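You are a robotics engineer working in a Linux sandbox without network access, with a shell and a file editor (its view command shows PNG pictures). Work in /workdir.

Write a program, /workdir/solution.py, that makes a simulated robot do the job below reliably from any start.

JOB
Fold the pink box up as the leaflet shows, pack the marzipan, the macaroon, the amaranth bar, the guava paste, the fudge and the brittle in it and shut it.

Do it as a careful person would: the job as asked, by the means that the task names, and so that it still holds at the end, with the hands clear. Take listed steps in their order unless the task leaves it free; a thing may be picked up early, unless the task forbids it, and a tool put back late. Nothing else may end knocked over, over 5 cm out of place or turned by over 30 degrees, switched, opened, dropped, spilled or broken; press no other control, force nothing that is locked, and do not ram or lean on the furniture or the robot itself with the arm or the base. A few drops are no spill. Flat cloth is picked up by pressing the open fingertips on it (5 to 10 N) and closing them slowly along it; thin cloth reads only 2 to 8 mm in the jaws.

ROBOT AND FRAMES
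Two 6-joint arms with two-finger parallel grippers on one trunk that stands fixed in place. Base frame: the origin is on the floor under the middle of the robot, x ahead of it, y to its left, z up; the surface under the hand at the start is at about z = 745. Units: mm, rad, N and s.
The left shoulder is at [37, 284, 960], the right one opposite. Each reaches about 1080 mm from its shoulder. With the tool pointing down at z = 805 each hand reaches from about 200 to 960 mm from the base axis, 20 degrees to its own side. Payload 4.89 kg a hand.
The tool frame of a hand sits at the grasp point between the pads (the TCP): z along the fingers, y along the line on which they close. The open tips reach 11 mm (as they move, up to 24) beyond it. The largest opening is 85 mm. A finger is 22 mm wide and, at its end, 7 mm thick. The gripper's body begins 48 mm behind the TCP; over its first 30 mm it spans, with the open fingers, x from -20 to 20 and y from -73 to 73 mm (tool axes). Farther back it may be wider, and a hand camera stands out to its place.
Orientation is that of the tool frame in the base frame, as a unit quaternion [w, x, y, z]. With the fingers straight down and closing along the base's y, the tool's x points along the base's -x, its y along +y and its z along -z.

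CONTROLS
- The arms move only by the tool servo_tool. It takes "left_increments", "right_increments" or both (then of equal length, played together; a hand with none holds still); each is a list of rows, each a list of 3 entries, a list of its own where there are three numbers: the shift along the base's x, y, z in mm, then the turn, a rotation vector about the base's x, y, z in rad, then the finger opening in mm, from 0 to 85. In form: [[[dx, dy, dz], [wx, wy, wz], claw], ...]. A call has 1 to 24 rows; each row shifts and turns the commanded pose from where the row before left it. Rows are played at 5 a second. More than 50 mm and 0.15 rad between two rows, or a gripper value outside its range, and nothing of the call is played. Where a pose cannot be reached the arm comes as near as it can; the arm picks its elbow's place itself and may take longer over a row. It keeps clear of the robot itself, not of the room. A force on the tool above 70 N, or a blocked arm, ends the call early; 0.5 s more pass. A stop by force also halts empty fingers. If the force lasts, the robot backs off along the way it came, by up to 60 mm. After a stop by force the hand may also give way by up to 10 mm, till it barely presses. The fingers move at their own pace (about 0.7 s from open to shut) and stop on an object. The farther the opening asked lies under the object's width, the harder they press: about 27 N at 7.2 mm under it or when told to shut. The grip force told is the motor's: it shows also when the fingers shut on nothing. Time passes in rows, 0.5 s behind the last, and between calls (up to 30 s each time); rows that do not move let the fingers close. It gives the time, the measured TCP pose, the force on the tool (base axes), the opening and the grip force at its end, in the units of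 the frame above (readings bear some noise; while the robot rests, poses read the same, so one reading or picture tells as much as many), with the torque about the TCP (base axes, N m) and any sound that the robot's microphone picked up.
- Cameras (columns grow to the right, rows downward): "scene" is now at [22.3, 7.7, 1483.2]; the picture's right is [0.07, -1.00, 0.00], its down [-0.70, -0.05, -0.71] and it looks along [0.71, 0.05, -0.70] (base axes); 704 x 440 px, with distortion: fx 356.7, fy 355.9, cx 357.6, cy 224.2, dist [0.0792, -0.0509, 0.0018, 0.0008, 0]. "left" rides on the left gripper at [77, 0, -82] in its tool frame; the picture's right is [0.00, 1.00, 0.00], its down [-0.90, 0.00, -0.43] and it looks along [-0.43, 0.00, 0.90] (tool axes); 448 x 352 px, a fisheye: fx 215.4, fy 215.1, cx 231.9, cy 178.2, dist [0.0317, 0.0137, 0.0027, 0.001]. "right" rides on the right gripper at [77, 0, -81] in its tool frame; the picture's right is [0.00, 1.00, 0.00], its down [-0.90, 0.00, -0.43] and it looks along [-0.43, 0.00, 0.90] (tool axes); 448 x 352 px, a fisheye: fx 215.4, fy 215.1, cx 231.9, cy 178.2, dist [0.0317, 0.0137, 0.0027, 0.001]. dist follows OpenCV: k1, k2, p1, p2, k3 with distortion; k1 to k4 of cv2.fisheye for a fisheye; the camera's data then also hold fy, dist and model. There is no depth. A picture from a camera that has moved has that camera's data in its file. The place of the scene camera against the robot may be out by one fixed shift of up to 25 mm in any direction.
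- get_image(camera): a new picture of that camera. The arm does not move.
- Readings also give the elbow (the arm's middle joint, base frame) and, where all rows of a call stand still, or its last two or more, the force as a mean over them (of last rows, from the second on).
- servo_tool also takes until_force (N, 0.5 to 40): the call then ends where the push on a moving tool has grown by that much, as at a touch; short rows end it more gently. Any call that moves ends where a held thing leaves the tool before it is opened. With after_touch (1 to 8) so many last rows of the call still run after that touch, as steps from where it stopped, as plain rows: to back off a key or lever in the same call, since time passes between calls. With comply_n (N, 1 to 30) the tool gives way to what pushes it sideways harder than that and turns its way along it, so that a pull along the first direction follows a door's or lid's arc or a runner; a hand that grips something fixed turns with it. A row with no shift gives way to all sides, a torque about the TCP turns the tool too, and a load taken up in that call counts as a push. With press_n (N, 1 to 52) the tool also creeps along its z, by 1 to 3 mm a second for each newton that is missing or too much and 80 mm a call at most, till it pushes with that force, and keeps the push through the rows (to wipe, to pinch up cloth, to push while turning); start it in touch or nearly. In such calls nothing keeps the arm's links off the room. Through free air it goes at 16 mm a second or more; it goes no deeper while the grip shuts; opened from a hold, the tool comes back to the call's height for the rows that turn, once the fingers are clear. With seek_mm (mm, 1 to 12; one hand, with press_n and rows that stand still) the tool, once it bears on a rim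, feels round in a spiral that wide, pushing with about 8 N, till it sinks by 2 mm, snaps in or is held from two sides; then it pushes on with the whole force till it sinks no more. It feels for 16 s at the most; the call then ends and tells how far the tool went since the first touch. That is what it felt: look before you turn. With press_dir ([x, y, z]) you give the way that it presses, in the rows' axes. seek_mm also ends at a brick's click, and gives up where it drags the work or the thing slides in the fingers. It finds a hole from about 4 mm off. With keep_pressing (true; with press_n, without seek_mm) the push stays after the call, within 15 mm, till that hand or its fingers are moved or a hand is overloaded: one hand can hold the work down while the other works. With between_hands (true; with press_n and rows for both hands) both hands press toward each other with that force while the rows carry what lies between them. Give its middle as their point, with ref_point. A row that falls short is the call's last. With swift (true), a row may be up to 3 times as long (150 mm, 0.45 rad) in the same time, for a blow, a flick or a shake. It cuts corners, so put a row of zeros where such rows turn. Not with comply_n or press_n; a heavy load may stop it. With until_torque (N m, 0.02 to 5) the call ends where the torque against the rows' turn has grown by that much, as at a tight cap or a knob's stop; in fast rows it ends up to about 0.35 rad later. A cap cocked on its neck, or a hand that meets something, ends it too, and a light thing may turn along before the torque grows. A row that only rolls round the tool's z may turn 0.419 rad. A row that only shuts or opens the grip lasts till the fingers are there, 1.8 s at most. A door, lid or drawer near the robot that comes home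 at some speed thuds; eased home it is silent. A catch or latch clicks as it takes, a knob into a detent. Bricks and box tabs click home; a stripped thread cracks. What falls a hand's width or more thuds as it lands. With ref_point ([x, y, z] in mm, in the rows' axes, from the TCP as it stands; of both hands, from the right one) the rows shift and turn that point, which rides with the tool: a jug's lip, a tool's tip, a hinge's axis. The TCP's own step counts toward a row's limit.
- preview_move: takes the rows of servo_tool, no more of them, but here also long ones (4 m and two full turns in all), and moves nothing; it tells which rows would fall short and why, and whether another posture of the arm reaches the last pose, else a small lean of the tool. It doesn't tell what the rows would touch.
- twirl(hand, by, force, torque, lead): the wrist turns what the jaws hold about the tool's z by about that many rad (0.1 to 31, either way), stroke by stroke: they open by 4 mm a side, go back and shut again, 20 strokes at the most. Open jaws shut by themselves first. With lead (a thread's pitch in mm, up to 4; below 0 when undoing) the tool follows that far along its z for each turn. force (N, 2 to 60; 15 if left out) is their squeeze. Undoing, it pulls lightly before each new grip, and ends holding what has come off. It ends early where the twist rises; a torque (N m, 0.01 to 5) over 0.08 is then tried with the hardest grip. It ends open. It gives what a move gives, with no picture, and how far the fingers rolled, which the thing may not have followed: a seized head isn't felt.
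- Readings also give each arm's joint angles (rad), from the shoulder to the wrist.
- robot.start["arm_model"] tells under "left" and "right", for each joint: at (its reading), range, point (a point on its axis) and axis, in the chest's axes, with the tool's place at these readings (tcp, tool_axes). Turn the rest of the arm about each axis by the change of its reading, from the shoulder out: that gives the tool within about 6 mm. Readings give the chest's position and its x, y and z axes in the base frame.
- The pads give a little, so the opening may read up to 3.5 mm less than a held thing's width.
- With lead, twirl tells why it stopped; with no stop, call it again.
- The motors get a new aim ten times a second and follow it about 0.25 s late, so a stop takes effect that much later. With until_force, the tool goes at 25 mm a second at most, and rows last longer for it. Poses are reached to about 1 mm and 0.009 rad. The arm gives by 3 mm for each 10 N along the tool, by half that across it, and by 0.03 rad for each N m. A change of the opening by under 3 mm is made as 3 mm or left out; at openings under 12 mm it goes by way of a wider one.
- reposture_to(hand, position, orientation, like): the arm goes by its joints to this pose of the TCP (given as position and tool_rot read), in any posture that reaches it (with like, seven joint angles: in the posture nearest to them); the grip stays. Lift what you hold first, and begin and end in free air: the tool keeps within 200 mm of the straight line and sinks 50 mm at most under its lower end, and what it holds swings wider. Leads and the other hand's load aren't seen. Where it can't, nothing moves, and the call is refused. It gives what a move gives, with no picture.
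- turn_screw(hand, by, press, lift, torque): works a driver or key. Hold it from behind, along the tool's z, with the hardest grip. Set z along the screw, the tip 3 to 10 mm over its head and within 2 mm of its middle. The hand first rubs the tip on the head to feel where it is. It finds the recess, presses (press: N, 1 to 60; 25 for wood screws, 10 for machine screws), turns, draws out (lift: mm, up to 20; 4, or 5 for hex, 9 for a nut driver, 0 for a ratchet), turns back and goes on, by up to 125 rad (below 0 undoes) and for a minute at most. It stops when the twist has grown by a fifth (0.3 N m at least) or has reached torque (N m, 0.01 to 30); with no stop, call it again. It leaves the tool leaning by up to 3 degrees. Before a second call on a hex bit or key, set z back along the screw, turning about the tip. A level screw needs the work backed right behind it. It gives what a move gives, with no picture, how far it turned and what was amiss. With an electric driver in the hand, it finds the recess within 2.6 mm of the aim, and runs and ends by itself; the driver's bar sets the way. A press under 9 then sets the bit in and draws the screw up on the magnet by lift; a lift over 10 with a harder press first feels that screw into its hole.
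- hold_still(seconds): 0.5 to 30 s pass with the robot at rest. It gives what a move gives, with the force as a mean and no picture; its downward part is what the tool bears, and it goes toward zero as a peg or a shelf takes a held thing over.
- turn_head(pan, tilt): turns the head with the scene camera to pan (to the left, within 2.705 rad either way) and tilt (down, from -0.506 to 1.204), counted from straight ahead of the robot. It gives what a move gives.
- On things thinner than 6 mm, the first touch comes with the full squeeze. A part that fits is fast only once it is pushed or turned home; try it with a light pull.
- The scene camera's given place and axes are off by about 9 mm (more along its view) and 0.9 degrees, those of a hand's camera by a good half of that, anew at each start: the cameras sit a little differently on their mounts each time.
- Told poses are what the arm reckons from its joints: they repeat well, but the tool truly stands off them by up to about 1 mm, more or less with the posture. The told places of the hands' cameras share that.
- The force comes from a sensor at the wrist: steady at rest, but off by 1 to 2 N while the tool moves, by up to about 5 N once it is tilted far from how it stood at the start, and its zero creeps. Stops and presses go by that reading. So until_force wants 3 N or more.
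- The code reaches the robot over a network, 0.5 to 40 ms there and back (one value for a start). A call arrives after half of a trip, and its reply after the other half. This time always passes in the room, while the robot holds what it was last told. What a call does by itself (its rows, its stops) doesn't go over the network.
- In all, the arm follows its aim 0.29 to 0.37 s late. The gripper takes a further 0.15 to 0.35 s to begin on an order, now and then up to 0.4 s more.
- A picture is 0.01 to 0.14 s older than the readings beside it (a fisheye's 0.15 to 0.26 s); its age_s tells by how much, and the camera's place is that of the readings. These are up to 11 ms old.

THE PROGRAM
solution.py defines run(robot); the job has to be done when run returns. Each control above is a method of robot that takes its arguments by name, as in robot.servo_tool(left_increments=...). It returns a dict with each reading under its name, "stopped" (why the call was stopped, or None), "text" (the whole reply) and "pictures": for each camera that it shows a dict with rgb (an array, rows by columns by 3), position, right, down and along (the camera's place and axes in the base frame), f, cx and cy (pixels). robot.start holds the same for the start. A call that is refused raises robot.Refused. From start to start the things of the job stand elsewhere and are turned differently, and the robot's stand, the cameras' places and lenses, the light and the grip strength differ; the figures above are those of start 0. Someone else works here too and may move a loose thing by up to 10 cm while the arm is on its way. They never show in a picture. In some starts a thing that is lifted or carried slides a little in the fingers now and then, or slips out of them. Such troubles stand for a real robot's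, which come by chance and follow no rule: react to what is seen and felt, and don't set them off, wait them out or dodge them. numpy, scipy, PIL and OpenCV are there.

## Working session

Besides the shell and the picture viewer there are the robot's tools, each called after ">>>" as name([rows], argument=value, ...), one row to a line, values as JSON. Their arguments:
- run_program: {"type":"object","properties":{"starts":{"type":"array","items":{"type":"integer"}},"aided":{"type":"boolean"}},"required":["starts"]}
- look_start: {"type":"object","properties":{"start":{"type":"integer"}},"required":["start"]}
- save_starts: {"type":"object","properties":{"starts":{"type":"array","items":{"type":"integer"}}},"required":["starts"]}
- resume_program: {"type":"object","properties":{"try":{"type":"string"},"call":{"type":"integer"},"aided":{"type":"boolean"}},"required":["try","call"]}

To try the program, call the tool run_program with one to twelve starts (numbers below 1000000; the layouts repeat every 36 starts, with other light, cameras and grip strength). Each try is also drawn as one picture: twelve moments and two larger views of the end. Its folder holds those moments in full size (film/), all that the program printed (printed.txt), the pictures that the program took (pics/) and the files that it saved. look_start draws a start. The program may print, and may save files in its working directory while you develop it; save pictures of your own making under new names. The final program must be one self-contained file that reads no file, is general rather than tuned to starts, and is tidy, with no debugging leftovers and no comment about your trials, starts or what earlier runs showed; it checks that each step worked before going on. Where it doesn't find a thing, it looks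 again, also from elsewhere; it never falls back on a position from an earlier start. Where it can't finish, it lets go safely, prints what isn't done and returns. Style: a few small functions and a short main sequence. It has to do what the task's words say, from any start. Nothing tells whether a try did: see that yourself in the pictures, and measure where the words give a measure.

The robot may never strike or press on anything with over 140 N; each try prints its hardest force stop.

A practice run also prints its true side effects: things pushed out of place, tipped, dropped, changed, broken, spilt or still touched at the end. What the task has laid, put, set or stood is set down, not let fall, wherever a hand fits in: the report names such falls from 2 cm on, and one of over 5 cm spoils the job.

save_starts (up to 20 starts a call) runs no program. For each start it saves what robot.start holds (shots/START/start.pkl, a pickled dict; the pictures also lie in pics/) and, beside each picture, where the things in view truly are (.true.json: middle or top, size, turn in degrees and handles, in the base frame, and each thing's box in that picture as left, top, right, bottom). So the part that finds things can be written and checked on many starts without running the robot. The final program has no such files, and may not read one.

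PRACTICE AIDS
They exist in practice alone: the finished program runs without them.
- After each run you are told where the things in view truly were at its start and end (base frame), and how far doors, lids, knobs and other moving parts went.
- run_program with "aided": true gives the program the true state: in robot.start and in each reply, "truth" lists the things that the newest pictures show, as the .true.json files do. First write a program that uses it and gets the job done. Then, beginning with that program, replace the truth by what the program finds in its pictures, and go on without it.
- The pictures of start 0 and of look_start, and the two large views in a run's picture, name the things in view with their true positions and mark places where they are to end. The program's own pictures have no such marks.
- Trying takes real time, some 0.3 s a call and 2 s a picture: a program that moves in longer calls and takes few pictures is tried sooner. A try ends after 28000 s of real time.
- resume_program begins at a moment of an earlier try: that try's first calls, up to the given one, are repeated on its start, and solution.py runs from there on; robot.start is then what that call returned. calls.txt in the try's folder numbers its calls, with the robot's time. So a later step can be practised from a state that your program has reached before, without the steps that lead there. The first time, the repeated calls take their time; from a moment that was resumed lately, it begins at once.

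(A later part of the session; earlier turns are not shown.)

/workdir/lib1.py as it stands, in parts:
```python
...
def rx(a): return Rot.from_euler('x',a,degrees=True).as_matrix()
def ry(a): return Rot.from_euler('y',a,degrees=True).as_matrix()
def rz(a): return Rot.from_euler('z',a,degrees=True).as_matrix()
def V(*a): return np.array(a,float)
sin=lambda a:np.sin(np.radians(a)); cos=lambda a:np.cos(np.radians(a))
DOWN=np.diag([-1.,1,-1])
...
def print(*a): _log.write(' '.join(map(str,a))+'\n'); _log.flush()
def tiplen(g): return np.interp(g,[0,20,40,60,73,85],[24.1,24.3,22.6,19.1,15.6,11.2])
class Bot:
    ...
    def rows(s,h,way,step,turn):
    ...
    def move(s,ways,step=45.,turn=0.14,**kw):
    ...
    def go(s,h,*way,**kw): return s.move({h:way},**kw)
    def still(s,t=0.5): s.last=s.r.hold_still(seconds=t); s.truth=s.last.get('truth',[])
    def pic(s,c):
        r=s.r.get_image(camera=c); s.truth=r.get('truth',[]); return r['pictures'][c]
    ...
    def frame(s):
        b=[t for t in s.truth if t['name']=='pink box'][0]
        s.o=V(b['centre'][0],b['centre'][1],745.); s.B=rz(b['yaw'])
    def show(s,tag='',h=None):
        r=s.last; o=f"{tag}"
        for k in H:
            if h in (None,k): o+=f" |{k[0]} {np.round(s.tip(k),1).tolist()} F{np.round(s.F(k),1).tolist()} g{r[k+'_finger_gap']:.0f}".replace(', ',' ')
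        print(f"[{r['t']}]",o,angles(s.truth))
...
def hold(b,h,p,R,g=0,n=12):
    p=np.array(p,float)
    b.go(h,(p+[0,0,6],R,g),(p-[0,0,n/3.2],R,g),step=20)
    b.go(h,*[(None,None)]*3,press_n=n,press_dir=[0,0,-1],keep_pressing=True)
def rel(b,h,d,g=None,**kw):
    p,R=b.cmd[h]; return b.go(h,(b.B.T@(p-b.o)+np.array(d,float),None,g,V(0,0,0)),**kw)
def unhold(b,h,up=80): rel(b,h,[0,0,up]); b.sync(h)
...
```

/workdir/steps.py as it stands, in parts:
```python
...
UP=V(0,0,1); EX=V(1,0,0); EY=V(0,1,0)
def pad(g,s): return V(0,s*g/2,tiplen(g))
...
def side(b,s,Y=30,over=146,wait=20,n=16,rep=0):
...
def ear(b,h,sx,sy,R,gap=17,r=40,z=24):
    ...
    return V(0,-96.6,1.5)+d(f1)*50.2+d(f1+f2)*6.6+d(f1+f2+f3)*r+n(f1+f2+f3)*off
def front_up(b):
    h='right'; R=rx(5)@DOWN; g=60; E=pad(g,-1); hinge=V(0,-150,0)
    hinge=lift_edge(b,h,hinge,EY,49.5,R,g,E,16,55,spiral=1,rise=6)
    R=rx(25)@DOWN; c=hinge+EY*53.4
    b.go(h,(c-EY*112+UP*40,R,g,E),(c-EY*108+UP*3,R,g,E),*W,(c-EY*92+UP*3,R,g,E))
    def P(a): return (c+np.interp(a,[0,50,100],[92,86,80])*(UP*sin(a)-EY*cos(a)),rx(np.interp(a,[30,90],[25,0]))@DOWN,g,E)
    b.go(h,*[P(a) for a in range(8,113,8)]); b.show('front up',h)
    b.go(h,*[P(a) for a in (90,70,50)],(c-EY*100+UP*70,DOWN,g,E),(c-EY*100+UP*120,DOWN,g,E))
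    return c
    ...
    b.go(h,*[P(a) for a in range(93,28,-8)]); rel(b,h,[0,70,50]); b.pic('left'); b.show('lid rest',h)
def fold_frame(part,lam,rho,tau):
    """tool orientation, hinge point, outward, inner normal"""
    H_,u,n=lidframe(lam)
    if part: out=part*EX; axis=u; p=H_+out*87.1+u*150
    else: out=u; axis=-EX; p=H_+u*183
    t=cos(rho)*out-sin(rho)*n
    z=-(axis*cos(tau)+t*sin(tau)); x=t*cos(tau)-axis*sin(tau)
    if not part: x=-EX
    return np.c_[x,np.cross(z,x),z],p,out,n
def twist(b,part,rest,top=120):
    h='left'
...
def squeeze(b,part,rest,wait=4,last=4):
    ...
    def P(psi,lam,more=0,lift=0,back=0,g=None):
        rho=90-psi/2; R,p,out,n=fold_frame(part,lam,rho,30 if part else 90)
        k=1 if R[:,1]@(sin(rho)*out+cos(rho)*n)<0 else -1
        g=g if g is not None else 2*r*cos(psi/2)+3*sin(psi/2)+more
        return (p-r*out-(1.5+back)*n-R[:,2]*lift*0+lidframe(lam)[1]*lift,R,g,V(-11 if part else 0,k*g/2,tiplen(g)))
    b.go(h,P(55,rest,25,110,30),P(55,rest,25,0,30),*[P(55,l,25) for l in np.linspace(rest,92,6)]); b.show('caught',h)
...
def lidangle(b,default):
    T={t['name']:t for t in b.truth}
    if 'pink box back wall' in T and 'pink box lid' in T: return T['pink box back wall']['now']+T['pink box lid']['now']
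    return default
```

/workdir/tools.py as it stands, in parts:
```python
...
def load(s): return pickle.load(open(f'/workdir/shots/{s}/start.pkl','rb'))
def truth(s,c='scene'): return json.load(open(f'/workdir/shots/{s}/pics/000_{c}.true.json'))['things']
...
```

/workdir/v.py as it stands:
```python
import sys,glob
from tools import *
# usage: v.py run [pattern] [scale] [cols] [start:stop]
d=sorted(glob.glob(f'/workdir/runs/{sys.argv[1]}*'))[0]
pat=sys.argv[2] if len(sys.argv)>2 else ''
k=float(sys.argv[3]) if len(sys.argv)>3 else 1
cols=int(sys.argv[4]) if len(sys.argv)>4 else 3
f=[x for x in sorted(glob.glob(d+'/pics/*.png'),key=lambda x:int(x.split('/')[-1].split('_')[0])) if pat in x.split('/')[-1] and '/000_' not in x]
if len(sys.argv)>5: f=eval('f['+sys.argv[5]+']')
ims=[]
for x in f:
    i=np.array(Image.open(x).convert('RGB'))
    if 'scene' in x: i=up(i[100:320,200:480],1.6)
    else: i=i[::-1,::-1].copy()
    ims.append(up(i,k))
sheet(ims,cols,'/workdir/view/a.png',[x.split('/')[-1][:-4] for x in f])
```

>>> resume_program(try="016_start72", call=29, aided=true)

```text
start 72: the program ran to its end; ended at 260 s after 63 calls; force stops 0; side effects: sweets box is still touched; picture: runs/018_start72/film.png
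truly, at the start (base frame, mm): pink box middle [745.0, 204.0, 746.0], turned -7.0 degrees; marzipan middle [713.0, -93.0, 762.0], turned 10.0 degrees; pink box inside top [746.0, 206.0, 748.0], turned -7.0 degrees; macaroon middle [720.0, -164.0, 764.0], turned 3.0 degrees; amaranth bar middle [791.0, -85.0, 763.0], turned 12.0 degrees; guava paste middle [798.0, -157.0, 763.0], turned 10.0 degrees; fudge middle [868.0, -77.0, 763.0], turned 3.0 degrees; brittle middle [875.0, -149.0, 762.0], turned 12.0 degrees; sweets board middle [794.0, -121.0, 749.0], turned -84.0 degrees; pink box left side middle [630.0, 218.0, 746.0], turned to 0.0 degrees (shut 90.0, open 0.0); pink box inner wall middle [724.0, 27.0, 746.0], turned to 0.0 degrees (shut 90.0, open 0.0); pink box left back ear middle [644.0, 338.0, 746.0], turned to 0.0 degrees (shut 90.0, open 0.0); pink box wall top middle [728.0, 55.0, 746.0], turned to -0.0 degrees (shut 90.0, open 0.0); pink box back wall middle [760.0, 325.0, 746.0], turned to -0.0 degrees (shut 90.0, open 0.0); pink box left front ear middle [615.0, 96.0, 746.0], turned to -0.0 degrees (shut 90.0, open 0.0); pink box front wall middle [731.0, 83.0, 746.0], turned to -0.0 degrees (shut 90.0, open 0.0)
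truly, at the end (base frame, mm): pink box middle [754.0, 206.0, 746.0], turned -8.0 degrees; marzipan middle [713.0, -93.0, 762.0], turned 10.0 degrees; pink box inside top [754.0, 208.0, 748.0], turned -8.0 degrees; amaranth bar middle [791.0, -85.0, 763.0], turned 12.0 degrees; guava paste middle [798.0, -157.0, 763.0], turned 10.0 degrees; fudge middle [868.0, -77.0, 763.0], turned 3.0 degrees; brittle middle [875.0, -149.0, 762.0], turned 12.0 degrees; pink box front wall middle [737.0, 95.0, 766.0], turned to 50.6 degrees (shut 90.0, open 0.0); pink box inner wall middle [738.0, 98.0, 806.0], turned to 68.4 degrees (shut 90.0, open 0.0); pink box right front ear middle [806.0, 102.0, 776.0], turned to 86.3 degrees (shut 90.0, open 0.0); pink box left front ear middle [674.0, 122.0, 776.0], turned to 86.8 degrees (shut 90.0, open 0.0); pink box right side middle [849.0, 192.0, 771.0], turned to 80.1 degrees (shut 90.0, open 0.0); pink box left side middle [660.0, 220.0, 771.0], turned to 81.1 degrees (shut 90.0, open 0.0); pink box wall top middle [735.0, 78.0, 789.0], turned to 26.8 degrees (shut 90.0, open 0.0); pink box right back ear middle [836.0, 291.0, 776.0], turned to 84.3 degrees (shut 90.0, open 0.0); pink box left back ear middle [701.0, 312.0, 775.0], turned to 83.1 degrees (shut 90.0, open 0.0)
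truly, parts that move: pink box left side turns from 90 (shut) to 0 (open) degrees: 0 at the start, 0 to 82.4 on the way, 81.1 at the end; pink box inner wall turns from 90 (shut) to 0 (open) degrees: 0 at the start, 0 to 121.8 on the way, 68.4 at the end; pink box left back ear turns from 90 (shut) to 0 (open) degrees: 0 at the start, 0 to 83.1 on the way, 83.1 at the end; pink box wall top turns from 90 (shut) to 0 (open) degrees: -0 at the start, -0 to 57.5 on the way, 26.8 at the end; pink box back wall turns from 90 (shut) to 0 (open) degrees: -0 at the start, -0 to 0.3 on the way, 0.3 at the end; pink box left front ear turns from 90 (shut) to 0 (open) degrees: -0 at the start, -0 to 98.2 on the way, 86.8 at the end; pink box front wall turns from 90 (shut) to 0 (open) degrees: -0 at the start, -0.1 to 91.4 on the way, 50.6 at the end; pink box right front ear turns from 90 (shut) to 0 (open) degrees: 87.6 at the start, 86.3 to 96.7 on the way, 86.3 at the end
```

```bash
cd /workdir; ./L | sed 's/lbe=[89]. //; s/rbe=[89]. //; s/[lr]fe=[89]. //g' | cut -c1-260; python3 v.py 018 '' 1 4
```

```text
/workdir/runs/018_start72 2
[102.4] edge [ 5.000e-01 -1.976e+02  1.000e-01] |r [0.6 -167.8 3.2] F[-1.8 -14.6 5.2] g64 box 750 205 y-8 
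[105.0] lifted [   0.6 -174.7   42.7] |r [0.6 -144.9 45.5] F[0.2 -10.6 8.6] g62 box 750 206 y-8 iw=43 wt=15 
   resync right [-0.8  4.5 -0.6] 0.005
[111.5] front up |r [0.7 -36.5 76.9] F[0.3 -2.9 3.8] g60 box 750 206 y-8 fw=91 iw=37 wt=15 
STOPPED stopped in row 20 (right hand): the held thing left the tool; the commanded pose is now the measured one
[119.9] roll |r [0.3 -76.7 42.2] F[-1.5 -0.9 3.8] g43 box 751 206 y-8 fw=89 iw=97 wt=19 
[123.2] squeezed |r [0.5 -86.3 43.2] F[0.8 13.7 17.0] g21 box 751 205 y-8 fw=89 iw=113 wt=20 
[124.4] down 22 |r [0.4 -87.3 40.9] F[-5.4 5.4 33.5] g19 box 751 205 y-8 fw=90 iw=116 wt=25 
[125.7] down 12 |r [0.9 -87.9 36.0] F[-5.7 2.6 41.2] g17 box 751 205 y-8 fw=90 iw=116 wt=37 
STOPPED stopped in row 2 (right hand): the held thing left the tool; the commanded pose is now the measured one
[127.2] down 4 |r [-0.4 -91.7 5.9] F[-0.0 -3.5 -0.1] g9 box 751 205 y-8 fw=91 iw=122 wt=58 
[129.2] free |r [0.2 -92.7 80.0] F[0.1 0.0 0.1] g30 box 751 205 y-8 fw=51 iw=69 wt=27 
   resync left [ -1.1  -0.8 -12.9] 0.003
[137.7] hold |l [-2.6 328.7 121.4] F[0.1 0.1 0.1] g60 |r [0.9 -9.9 9.5] F[-6.0 -5.3 34.1] g0 box 751 205 y-8 fw=51 iw=68 ls=82 rs=81 wt=27 
[142.0] edge [-3.000e-01  3.693e+02  1.800e+00] |l [-0.4 339.5 4.9] F[-0.3 15.8 0.1] g63 box 752 205 y-8 fw=51 iw=68 ls=82 lf=2 rs=81 
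[143.7] lifted [ -0.4 355.9  30.4] |l [-0.3 326.0 33.3] F[-0.4 9.8 5.3] g62 box 752 205 y-8 fw=51 iw=68 ls=82 lf=48 rs=81 
   resync left [ 0.4 -5.5  0.7] 0.004
[145.4] flap set |l [0.4 343.7 32.2] F[-0.0 -0.6 0.5] g60 box 752 205 y-8 fw=51 iw=68 ls=82 lf=19 rs=81 wt=27 
[147.6] under |l [-0.2 334.9 17.7] F[-1.2 0.2 0.9] g61 box 752 205 y-8 fw=51 iw=68 ls=82 lf=22 rs=81 wt=27 
[149.8] lid 45 |l [-0.4 251.4 193.3] F[0.2 -0.9 0.3] g61 box 752 205 y-8 fw=51 iw=68 ls=82 lf=25 rs=81 wt=27 
[152.3] lid up |l [-0.1 20.5 243.4] F[0.5 0.6 0.8] g60 box 752 205 y-8 fw=51 iw=68 ls=81 lf=23 rs=80 wt=27 
[155.8] lid rest |l [-0.6 366.4 189.7] F[-0.5 -2.5 0.7] g60 box 752 205 y-8 fw=51 iw=68 ls=81 lf=21 rs=80 wt=27 
rest 44
[159.5] pinch |l [-113.4 239.9 138.3] F[-5.1 1.6 4.8] g2 box 752 205 y-8 fw=51 iw=68 llw=5 ls=81 rs=80 wt=27 
[166.8] twisted |l [-74.9 222.1 152.0] F[0.2 -1.0 1.2] g2 box 753 206 y-8 fw=51 iw=68 llw=1 ls=81 rs=80 wt=27 
[171.3] twist free |l [-119.8 266.0 241.4] F[-0.2 -2.4 0.0] g40 box 753 206 y-8 fw=51 iw=68 ls=81 rs=80 wt=27 
[178.7] caught |l [-96.6 83.5 196.0] F[-0.5 -2.1 -0.3] g80 box 753 206 y-8 fw=51 iw=68 ls=81 rs=80 wt=27 
[182.9] squeezed |l [-66.2 92.2 195.4] F[-0.7 -1.0 -0.4] g5 box 753 206 y-8 fw=51 iw=68 ls=81 rs=80 wt=27 
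[191.5] squeeze free |l [-66.9 300.7 216.1] F[-1.0 -3.8 -0.5] g50 box 753 206 y-8 fw=51 iw=68 ls=81 rs=80 wt=27 
[198.0] pinch |l [36.6 248.8 167.2] F[-0.2 -4.5 1.0] g2 box 754 206 y-8 fw=51 iw=68 ls=81 lf=20 rs=80 wt=27 
[200.1] twisted |l [35.2 244.2 169.2] F[-0.2 -4.2 1.0] g2 box 754 206 y-8 fw=51 iw=68 ls=81 lf=20 rs=80 wt=27 
[204.5] twist free |l [98.8 292.4 258.2] F[-0.6 -5.1 0.8] g40 box 754 206 y-8 fw=51 iw=68 ls=81 rs=80 wt=27 
   resync left [-32.6  36.4   5.5] 3.056
[211.8] caught |l [67.7 129.8 200.8] F[1.0 1.8 -0.1] g80 box 754 206 y-8 fw=51 iw=68 ls=81 rs=80 wt=27 
   resync left [-14.1  20.   -1.7] 1.93
[217.7] squeezed |l [64.7 121.9 193.8] F[1.0 1.6 0.4] g3 box 754 206 y-8 fw=51 iw=68 ls=81 rs=80 wt=27 
   resync left [ -10.9 -156.5   19.6] 1.126
[226.4] squeeze free |l [59.1 162.1 228.7] F[1.6 1.0 0.9] g50 box 754 206 y-8 fw=51 iw=68 ls=81 rs=80 wt=27 
[233.6] pinch |l [1.3 274.0 178.3] F[0.2 -2.7 0.4] g2 box 754 206 y-8 fw=51 iw=68 ls=81 lf=20 rs=80 wt=27 
[237.7] twisted |l [1.2 295.3 107.5] F[1.7 2.4 0.9] g2 box 754 206 y-8 fw=51 iw=68 ls=81 lid=13 lf=20 rs=80 
[240.9] twist free |l [0.4 244.9 240.6] F[0.7 0.6 -0.4] g40 box 754 206 y-8 fw=51 iw=68 ls=81 rs=80 wt=27 
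[245.9] caught |l [-0.2 205.8 253.5] F[0.1 -3.2 0.4] g80 box 754 206 y-8 fw=51 iw=68 ls=81 rs=80 wt=27 
   resync left [ -0.4 130.5  17.7] 0.259
[250.2] squeezed |l [-0.3 227.4 223.2] F[0.4 0.8 0.2] g4 box 754 206 y-8 fw=51 iw=68 ls=81 rs=80 wt=27 
[260.2] squeeze free |l [0.3 305.3 222.4] F[0.2 -3.8 0.3] g50 box 754 206 y-8 fw=51 iw=68 ls=81 rs=80 wt=27 
[260.2] end |l [0.3 305.3 222.4] F[0.2 -3.8 0.3] g50 |r [0.3 -10.0 9.6] F[-0.4 -1.6 34.3] g0 box 754 206 y-8 fw=51 iw=68 ls=81 rs=80 wt=27 
```

View /workdir/runs/018_start72/film.png

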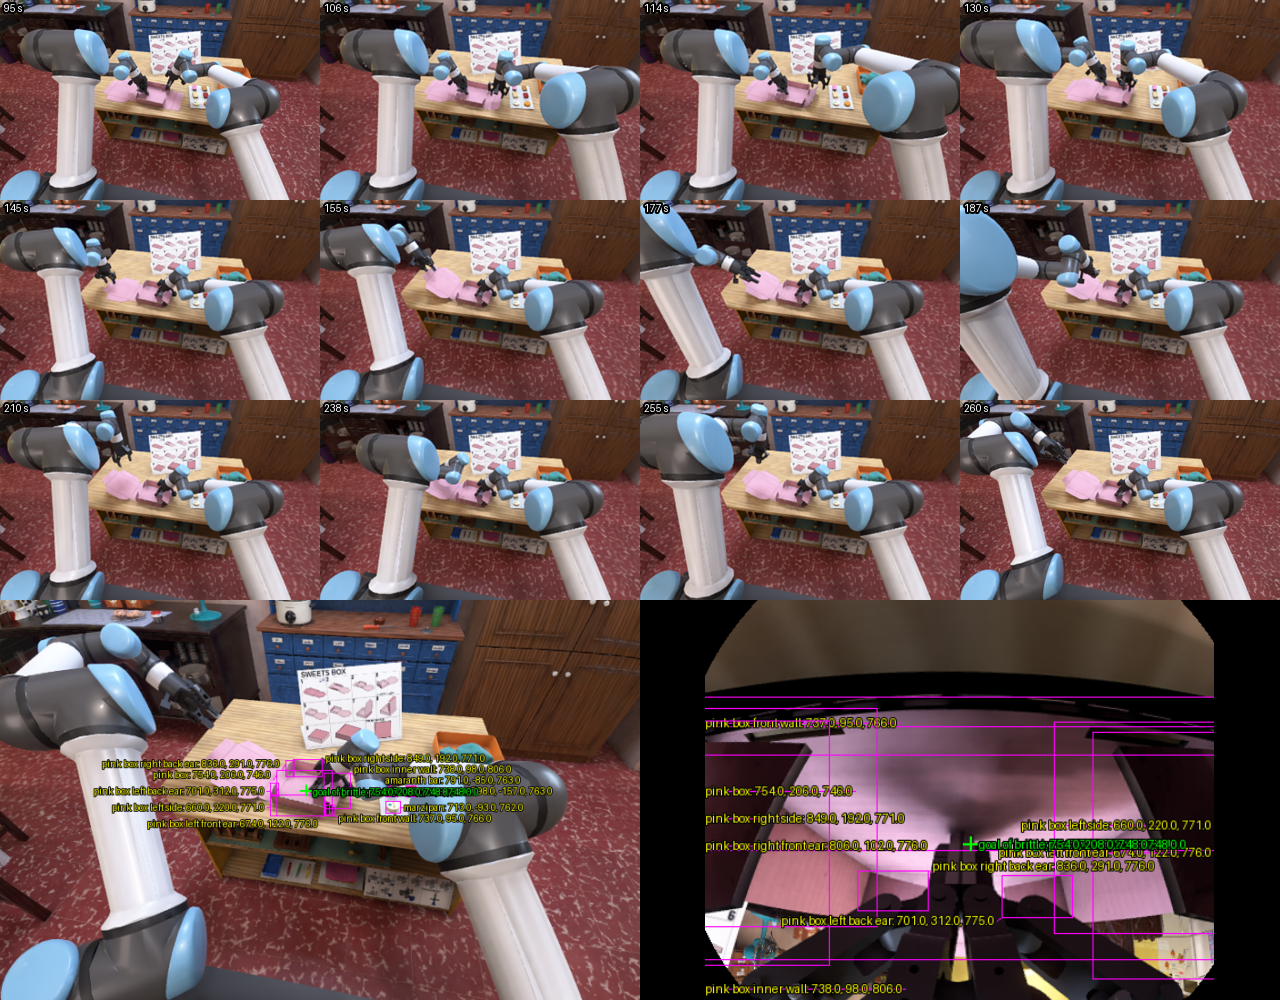

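```bash
cd /workdir && python3 v.py 018 left 0.8 4; python3 -c "
from tools import *
s=load(0); m=s['arm_model']
for h in ('left','right'):
    print(h,{k:v for k,v in m[h].items() if k!='joints'} if isinstance(m[h],dict) else '')
    for j in (m[h]['joints'] if isinstance(m[h],dict) else m[h]): print(j)
"
```

```text
left {'at': [0.16842, 0.29025, 0.0, 1.58685, 1.87658, 1.5708, 0.16842], 'range': [[-2.96706, 2.96706], [-1.65806, 1.95477], [0.0, 0.0], [0.03491, 2.86234], [-1.15192, 4.76475], [-2.96706, 2.96706], [-3.05433, 3.05433]], 'point': [[60.0, 420.0, 0.0], [36.9, 284.0, 0.0], [36.9, 284.0, 0.0], [178.8, 392.7, 407.2], [547.2, 330.1, 289.0], [525.9, 204.9, 289.0], [624.4, 188.1, 188.9]], 'axis': [[0.0, 0.0, -1.0], [0.1676, 0.9859, 0.0], [0.0, 0.0, 0.0], [0.1676, 0.9859, 0.0], [-0.1676, -0.9859, 0.0], [0.9859, -0.1676, -0.0007], [0.0007, -0.0001, 1.0]], 'slides': [False, False, False, False, False, False, False], 'tcp': [624.4, 188.1, 46.9], 'tool_axes': [[-1.0, 0.0, 0.0007], [0.0, 1.0, 0.0001], [-0.0007, 0.0001, -1.0]]}Traceback (most recent call last):
  File "<string>", line 6, in <module>
    for j in (m[h]['joints'] if isinstance(m[h],dict) else m[h]): print(j)
              ~~~~^^^^^^^^^^
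KeyError: 'joints'
```

View /workdir/view/a.png

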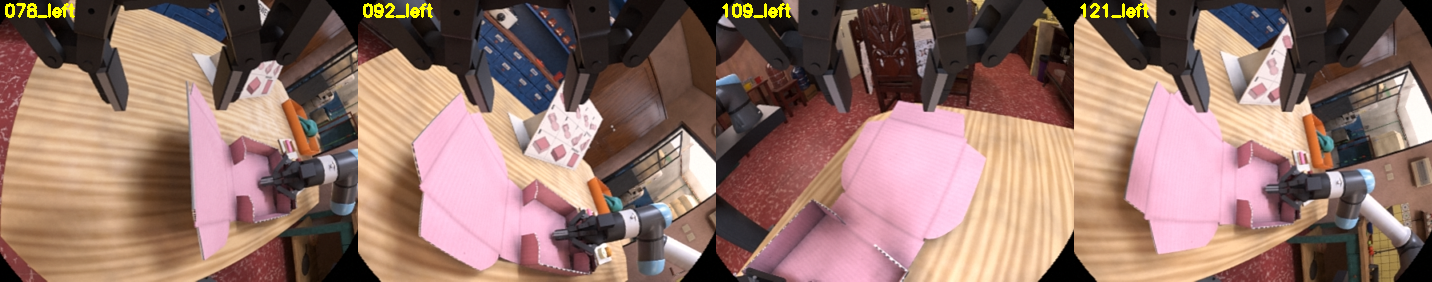

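```bash
cd /workdir
cat > fake.py <<'EOF'
"""offline stand-in: kinematics only"""
import numpy as np, pickle, json, copy, sys
from scipy.spatial.transform import Rotation as Rot
def rod(a,t):
    K=np.array([[0,-a[2],a[1]],[a[2],0,-a[0]],[-a[1],a[0],0]]); return np.eye(3)+np.sin(t)*K+(1-np.cos(t))*K@K
class Arm:
    def __init__(s,m,chest):
        k=[0,1,3,4,5,6]; s.q0=np.array(m['at'])[k]; s.rng=np.array(m['range'])[k]; s.P=np.array(m['point'])[k]+chest
        s.A=np.array(m['axis'])[k]; s.A/=np.linalg.norm(s.A,axis=1)[:,None]; s.tcp=np.array(m['tcp'])+chest; s.R=Rot.from_matrix(np.array(m['tool_axes']).T).as_matrix(); s.q=s.q0.copy()
    def fk(s,q):
        R=np.eye(3); t=np.zeros(3); P=[];A=[]
        for p,a,d in zip(s.P,s.A,q-s.q0):
            P.append(R@p+t); A.append(R@a); M=rod(a,d); t=t+R@(p-M@p); R=R@M
        return R@s.tcp+t,R@s.R,np.array(P),np.array(A)
    def ik(s,p,R):
        q=s.q.copy()
        for i in range(40):
            p1,R1,P,A=s.fk(q); e=np.r_[(p-p1)/300,Rot.from_matrix(R@R1.T).as_rotvec()]
            if np.abs(e).max()<2e-4: break
            J=np.r_[np.cross(A,p1-P).T/300,A.T]; d=np.linalg.solve(J.T@J+1e-3*np.eye(6),J.T@e); q=np.clip(q+d/max(1,np.abs(d).max()/0.3),*s.rng.T)
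        dq=np.abs(q-s.q).max(); s.q=q; return np.linalg.norm(e[:3])*300,np.linalg.norm(e[3:]),dq
    def balls(s,g):
        p,R,P,A=s.fk(s.q); L=[]
        for y in (-1,1):
            L+=[(p+R@[0,y*(g/2+5),z],12) for z in (12,-5)]+[(p+R@[0,y*(g/4+28),-35],18),(p+R@[0,y*50,-62],22)]
        L+=[(p+R@[0,0,z],r) for z,r in ((-65,25),(-100,42),(-140,45),(-180,45))]+[(p+R@[80,y,-93],22) for y in (-8,8)]+[(p+R@[-38,0,-95],22)]
        w=p-R[:,2]*242
        L+=[(w,52),((w+P[4])/2,52),(P[4],52),(P[3],55)]+[(P[3]+(P[2]-P[3])*k,48) for k in (.25,.5,.75,1)]
        return np.array([l[0] for l in L]),np.array([l[1] for l in L])
class Refused(Exception): pass
class Fake:
    Refused=Refused
    def __init__(s,start=0,box=None,say=print):
        s.st=pickle.load(open(f'/workdir/shots/{start}/start.pkl','rb')); s.say=say; s.n=0; s.t=0
        s.arm={h:Arm(s.st['arm_model'][h],np.array([0,0,960.])) for h in ('left','right')}
        s.cmd={h:s.arm[h].fk(s.arm[h].q)[:2] for h in s.arm}; s.g={h:85. for h in s.arm}
        s.truth=[t for t in json.load(open(f'/workdir/shots/{start}/pics/000_scene.true.json'))['things']]
        if box: s.truth[0]=dict(s.truth[0],centre=[box[0],box[1],746],yaw=box[2])
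        s.start=s.read()
    def read(s):
        r=dict(s.st,t=round(s.t,1),stopped=None,text='',truth=s.truth)
        for h,a in s.arm.items():
            p,R=a.fk(a.q)[:2]; x,y,z,w=Rot.from_matrix(R).as_quat()
            r.update({h+'_position':p.tolist(),h+'_tool_rot':[w,x,y,z],h+'_finger_gap':s.g[h],h+'_force':[0,0,0],h+'_joint angles':np.insert(a.q,2,0).tolist()})
        return r
    def servo_tool(s,left_increments=None,right_increments=None,**kw):
        s.n+=1; rows={h:r for h,r in (('left',left_increments),('right',right_increments)) if r}; n=len(next(iter(rows.values()))); bad=[]; gap=1e9; low=1e9; mdq=0; ext=0
        assert n<=24
        for i in range(n):
            for h,r in rows.items():
                d,w,g=r[i]; assert np.linalg.norm(d)<=50.01 and np.linalg.norm(w)<=0.1501 and 0<=g<=85,(r[i])
                p,R=s.cmd[h]; s.cmd[h]=(p+d,Rot.from_rotvec(w).as_matrix()@R); s.g[h]=g
                e,a,dq=s.arm[h].ik(*s.cmd[h]); mdq=max(mdq,dq)
                if e>1 or a>0.01: bad.append((h[0],i,round(e),round(a,2),s.arm[h].q.round(1).tolist()))
            (A,ra),(B,rb)=[s.arm[h].balls(s.g[h]) for h in s.arm]
            gap=min(gap,(np.linalg.norm(A[:,None]-B[None],axis=2)-ra[:,None]-rb[None]).min())
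            for h in rows:
                C,rc=s.arm[h].balls(s.g[h]); low=min(low,(C[:,2]-rc-745)[[2,3,6,7,*range(8,len(C))]].min()); ext=max(ext,(C[:,0]+rc).max())
        s.t+=n*0.2+0.5
        elbow=min(s.arm[h].q[2] for h in rows)
        if bad or gap<15 or low<12 or mdq>0.45 or elbow<0.4 or ext>990: s.say(f'   FAKE call {s.n} {list(rows)} gap {gap:.0f} low {low:.0f} dq {mdq:.2f} elbow {elbow:.2f} xmax {ext:.0f}',len(bad),bad[:1],max(bad,key=lambda b:b[2]+300*b[3])[:4] if bad else '')
        return s.read()
    def hold_still(s,seconds): s.t+=seconds; return s.read()
    def get_image(s,camera): return dict(pictures=s.st['pictures'],truth=s.truth)
if __name__=='__main__':
    import os,builtins; src=open('/workdir/solution.py').read(); os.chdir('/tmp'); G={}; exec(src,G)
    G['print']=lambda *a:None
    G['Bot'].show=lambda s,tag='',h=None:builtins.print(tag.split('[')[0],end='; ')
    f=Fake(0,[float(x) for x in sys.argv[1:4]] or None,lambda *a:builtins.print('\n',*a)); G['run'](f); builtins.print('\ntime',f.t)
EOF
python3 - <<'EOF'
s=open('steps.py').read()
a=s.index("def front_up"); b=s.index("def fold_frame")
s=s[:a]+'''def push_down(b,h,n):
    rel(b,h,[0,0,-n/3.0],step=4)
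    b.go(h,*[(None,None)]*3,press_n=n,press_dir=[0,0,-1],keep_pressing=True)
RS=rx(-15)@rz(-90)@DOWN
def grip_side(b):
    p=V(-91.5,35,16)
    b.go('left',(p+UP*60,RS,40),(p,RS,40)); b.go('left',(p,RS,0)); b.show('side grip','left')
    push_down(b,'left',18); b.show('side hold','left')
def front_up(b):
    h='right'; g=60; E=pad(g,-1); R=rx(25)@DOWN; c=V(-45,-96.6,0)
    b.go(h,(c-EY*116+UP*70,R,g,E),(c-EY*116+UP*50,R,g,E))
    rel(b,'left',[0,0,40],step=15); b.show('box lifted')
    b.go(h,(c-EY*116+UP*3,R,g,E),*W,(c-EY*92+UP*3,R,g,E),(c-EY*92+UP*8,R,g,E)); b.show('under',h)
    rel(b,'left',[0,0,-34],step=15); push_down(b,'left',18); b.show('box down')
    def P(a): return (c+np.interp(a,[0,50,100],[92,86,80])*(UP*sin(a)-EY*cos(a))+EX*np.interp(a,[0,60],[0,45]),rx(np.interp(a,[30,90],[25,0]))@DOWN,g,E)
    b.go(h,*[P(a) for a in range(12,101,8)]); b.show('front up',h); c=V(0,-96.6,0)
    b.go(h,*[P(a) for a in (85,70,50)],(c-EY*100+UP*70,DOWN,g,E),(c-EY*110+UP*70,DOWN,g,E),(c-EY*110+UP*110,DOWN,g,E)); b.show('front rest',h)
    return c
def front_roll(b,c):
    h='right'; R=DOWN; g=50
    back=V(0,g/2+4,tiplen(g)); top=c+UP*51.7
    b.go(h,(c-EY*105+UP*110,R,g,back),(c-EY*100+UP*50,R,g,back),*[(c+82*(UP*sin(a)-EY*cos(a)),R,g,back) for a in np.arange(40,92,10.)])
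    def P(t):
        y=(38*sin(t)-2*cos(t))+np.interp(t,[90,180],[0,4]); z=38*cos(t)+2*sin(t); gg=min(g,y+4) if t>=90 else g
        return (top+EY*y+UP*z,R,gg,V(0,gg/2+4*np.clip((120-t)/60,0,1),tiplen(gg)))
    for part in ((15,30,45),(60,75,90),(105,120),(135,150),(165,)):
        b.go(h,*[P(t) for t in part],*W); b.show(f'roll {part[-1]}',h)
    b.go(h,(c+UP*16+EY*3.3,R,0),*W,*W); b.show('squeezed',h)
    b.go(h,(c+UP*16+EY*3.3,R,30),*W,*W); b.show('free',h); b.pic(h)
    b.go(h,(c+UP*20+EY*3.3,R,30)); b.go(h,(c+UP*20+EY*3.3,R,0)); b.show('grip',h)
BACK=V(0,96.6,1.5)
def lidframe(lam):
    bw=min(lam,90)
    return BACK+50.1*V(0,cos(bw),sin(bw)),V(0,cos(lam),sin(lam)),V(0,-sin(lam),cos(lam))
def lid_up(b):
    h='left'; R=ry(-50)@DOWN; c=V(-100,96.6,0)
    b.go(h,(V(-150,200,90),R,0),(V(-150,200,14),R,0))
    foot=V(0,-98,0); p,Rr=b.cmd['right']; E=Rr.T@(b.o+b.B@foot-p); R0=b.B.T@Rr
    b.go('right',(foot+UP*3,rx(14)@R0,0,E),turn=0.05); b.show('pitched')
    b.go(h,(c+EY*103+UP*14,R,0))
    b.go('right',(foot,R0,0,E),turn=0.05); push_down(b,'right',18); b.show('down')
    def P(a): return (c+103*(UP*sin(a)+EY*cos(a))+np.interp(a,[0,90],[-8,0])*EX,R,0)
    b.go(h,*[P(a) for a in range(14,92,7)],*W); b.show('lid up',h); b.still(3)
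    b.go(h,*[P(a) for a in range(84,20,-9)],(V(-170,190,50),R,0),(V(-230,260,190),R,0)); b.pic('left'); b.show('lid rest',h)
'''+s[b:]
s=s.replace("    if not part: x=-EX\n","    if not part: x=-EX\n    if part>0: x=-x\n")
s=s.replace("V(-11 if part else 0,k*g/2","V(11*part,k*g/2")
open('steps.py','w').write(s)
EOF
cat > exp.py <<'EOF'
def run(robot):
    b=Bot(robot); b.frame()
    RH=rx(35)@rz(90)@DOWN; RR=rx(22)@rz(90)@DOWN
    b.move({'left':[([-100,60,120],rz(-90)@DOWN,60)],'right':[([0,-150,200],RH,0),([0,-10,50],RH,0)]})
    hold(b,'right',[0,-10,9],RH,0,35); b.show('hold')
    side(b,-1,wait=6,over=150); b.frame()
    side(b,1,wait=6,over=150); b.frame()
    ear(b,'left',1,1,rz(-90)@DOWN); ear(b,'left',-1,1,rz(-90)@DOWN)
    unhold(b,'right',100); b.go('right',([-60,-140,90],RR,55))
    grip_side(b); b.frame()
    ear(b,'right',1,-1,RR); ear(b,'right',-1,-1,RR)
    front_roll(b,front_up(b))
    b.go('left',(None,None,40),*W,*W); unhold(b,'left',70); b.frame()
    lid_up(b); b.frame()
    rest=lidangle(b,44); print('rest',rest)
    for part in (-1,1,0):
        twist(b,part,rest); squeeze(b,part,rest); b.frame(); rest=lidangle(b,rest)
    b.pic('scene'); b.show('end')
EOF
cat lib1.py steps.py exp.py > solution.py; python3 fake.py
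```

```text
hold; edge ; lifted ; released; over; held; free; edge ; lifted ; released; over; held; free; ear over; ear free; ear over; ear free; side grip; side hold; ear over; ear free; ear over; ear free; box lifted; under; box down; front up; front rest; roll 45; roll 90; roll 120; roll 150; roll 165; squeezed; free; grip; 
    FAKE call 50 ['left'] gap 97 low 6 dq 0.15 elbow 2.44 xmax 724 0 [] 
pitched; 
    FAKE call 52 ['left'] gap 236 low 6 dq 0.07 elbow 2.31 xmax 673 0 [] 
down; lid up; lid rest; pinch; twisted; twist free; caught; squeezed; squeeze free; 
    FAKE call 67 ['left'] gap 260 low -159 dq 1.76 elbow 0.03 xmax 954 5 [('l', 3, 94, np.float64(0.26), [-0.5, 1.4, 0.0, 0.6, 0.9, -0.8])] ('l', 4, 211, np.float64(2.52))

    FAKE call 68 ['left'] gap 168 low -159 dq 2.43 elbow 0.91 xmax 842 19 [('l', 0, 150, np.float64(2.71), [-0.5, 2.0, 0.0, -1.2, 0.8, -0.7])] ('l', 4, 497, np.float64(2.21))
pinch; 
    FAKE call 69 ['left'] gap 158 low -159 dq 0.52 elbow 0.03 xmax 868 24 [('l', 0, 230, np.float64(1.05), [-0.3, 1.6, 0.6, -1.2, 0.9, -1.1])] ('l', 23, 355, np.float64(1.7))

    FAKE call 70 ['left'] gap 189 low -159 dq 0.20 elbow 0.03 xmax 876 24 [('l', 0, 354, np.float64(1.73), [-0.4, 2.0, 0.0, -1.2, 0.8, -0.9])] ('l', 22, 373, np.float64(2.89))
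twisted; 
    FAKE call 71 ['left'] gap 96 low -161 dq 0.25 elbow 0.03 xmax 875 24 [('l', 0, 373, np.float64(2.74), [-0.1, 2.0, 0.0, -1.2, 2.2, -1.7])] ('l', 0, 373, np.float64(2.74))

    FAKE call 72 ['left'] gap 82 low -179 dq 0.61 elbow 0.03 xmax 863 13 [('l', 0, 576, np.float64(1.27), [0.1, 2.0, 0.0, -1.2, 2.8, -0.4])] ('l', 1, 585, np.float64(1.25))
twist free; 
    FAKE call 73 ['left'] gap 59 low -258 dq 3.72 elbow 0.03 xmax 1055 24 [('l', 0, 703, np.float64(0.86), [0.1, 2.0, 0.0, -1.2, 3.0, -3.1])] ('l', 13, 1057, np.float64(2.03))

    FAKE call 74 ['left'] gap 50 low -159 dq 0.15 elbow 0.03 xmax 875 11 [('l', 0, 863, np.float64(2.01), [-0.4, 2.0, 0.0, -1.2, 0.4, 0.8])] ('l', 10, 862, np.float64(2.92))
caught; 
    FAKE call 75 ['left'] gap 45 low -159 dq 0.10 elbow 0.03 xmax 876 24 [('l', 0, 867, np.float64(2.79), [-0.2, 2.0, 0.0, -1.2, 0.7, 1.9])] ('l', 0, 867, np.float64(2.79))

    FAKE call 76 ['left'] gap 39 low -159 dq 0.10 elbow 0.03 xmax 876 14 [('l', 0, 1055, np.float64(0.69), [-0.2, 2.0, 0.0, -1.2, 0.5, 2.6])] ('l', 9, 1011, np.float64(0.99))
squeezed; 
    FAKE call 77 ['left'] gap 48 low -329 dq 2.11 elbow 0.03 xmax 1085 24 [('l', 0, 1018, np.float64(0.98), [-0.2, 2.0, 0.0, -1.2, 0.9, 3.1])] ('l', 15, 1151, np.float64(3.11))

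    FAKE call 78 ['left'] gap 240 low -328 dq 0.08 elbow 0.03 xmax 876 12 [('l', 0, 1491, np.float64(1.53), [-0.2, 2.0, 0.0, -1.2, -1.2, 3.0])] ('l', 11, 1532, np.float64(1.79))
squeeze free; 
    FAKE call 79 ['left'] gap 287 low -330 dq 0.02 elbow 0.03 xmax 873 18 [('l', 0, 1569, np.float64(1.81), [-0.3, 2.0, 0.0, -1.2, -1.3, 2.3])] ('l', 14, 2097, np.float64(2.17))

    FAKE call 80 ['left'] gap 336 low -311 dq 0.04 elbow 0.03 xmax 865 12 [('l', 0, 2040, np.float64(2.19), [-0.3, 2.0, 0.0, -1.2, -1.1, 2.2])] ('l', 11, 2441, np.float64(2.66))
pinch; 
    FAKE call 81 ['left'] gap 279 low -282 dq 1.07 elbow 0.03 xmax 933 24 [('l', 0, 2475, np.float64(2.71), [-0.4, 2.0, 0.0, -1.2, -0.7, 1.9])] ('l', 5, 2625, np.float64(3.1))

    FAKE call 82 ['left'] gap 290 low -96 dq 0.23 elbow 0.03 xmax 894 3 [('l', 0, 2615, np.float64(1.11), [-0.5, 1.7, 0.0, -1.2, -0.6, -1.0])] ('l', 0, 2615, np.float64(1.11))
twisted; 
    FAKE call 83 ['left'] gap 276 low -224 dq 0.29 elbow 0.03 xmax 916 24 [('l', 0, 2627, np.float64(0.93), [-0.5, 1.8, 0.0, -1.2, -0.5, -1.3])] ('l', 23, 2938, np.float64(1.61))

    FAKE call 84 ['left'] gap 310 low -195 dq 0.13 elbow 0.03 xmax 910 6 [('l', 0, 2958, np.float64(1.63), [-0.4, 1.8, 0.0, -1.2, -1.7, -3.1])] ('l', 5, 3035, np.float64(1.66))
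twist free; 
    FAKE call 85 ['left'] gap 217 low -191 dq 6.11 elbow 0.03 xmax 1066 24 [('l', 0, 3057, np.float64(1.7), [-0.4, 1.7, 0.0, -1.2, -1.3, -3.1])] ('l', 6, 3125, np.float64(1.84))

    FAKE call 86 ['left'] gap 175 low 34 dq 0.25 elbow 0.03 xmax 919 4 [('l', 0, 3119, np.float64(1.69), [-0.4, 1.7, 0.0, -1.2, 0.1, 3.1])] ('l', 1, 3129, np.float64(1.74))
caught; 
    FAKE call 87 ['left'] gap 161 low 43 dq 0.46 elbow 0.03 xmax 959 24 [('l', 0, 3085, np.float64(1.33), [-0.4, 1.5, 0.0, -0.6, 0.2, 3.1])] ('l', 16, 3142, np.float64(2.17))

    FAKE call 88 ['left'] gap 251 low 299 dq 0.11 elbow 0.03 xmax 963 1 [('l', 0, 2928, np.float64(2.67), [-0.4, 1.2, 0.0, -0.1, 0.1, 3.1])] ('l', 0, 2928, np.float64(2.67))
squeezed; 
    FAKE call 89 ['left'] gap 160 low -212 dq 1.63 elbow 0.03 xmax 1160 24 [('l', 0, 2768, np.float64(2.62), [-0.2, 1.5, 0.0, 0.5, -1.1, 3.1])] ('l', 23, 3283, np.float64(3.1))

    FAKE call 90 ['left'] gap 276 low -225 dq 0.48 elbow 0.03 xmax 946 7 [('l', 0, 3293, np.float64(3.13), [-0.3, 1.8, 0.0, -1.2, -1.2, 2.8])] ('l', 0, 3293, np.float64(3.13))
squeeze free; end; 
time 256.80000000000007
```

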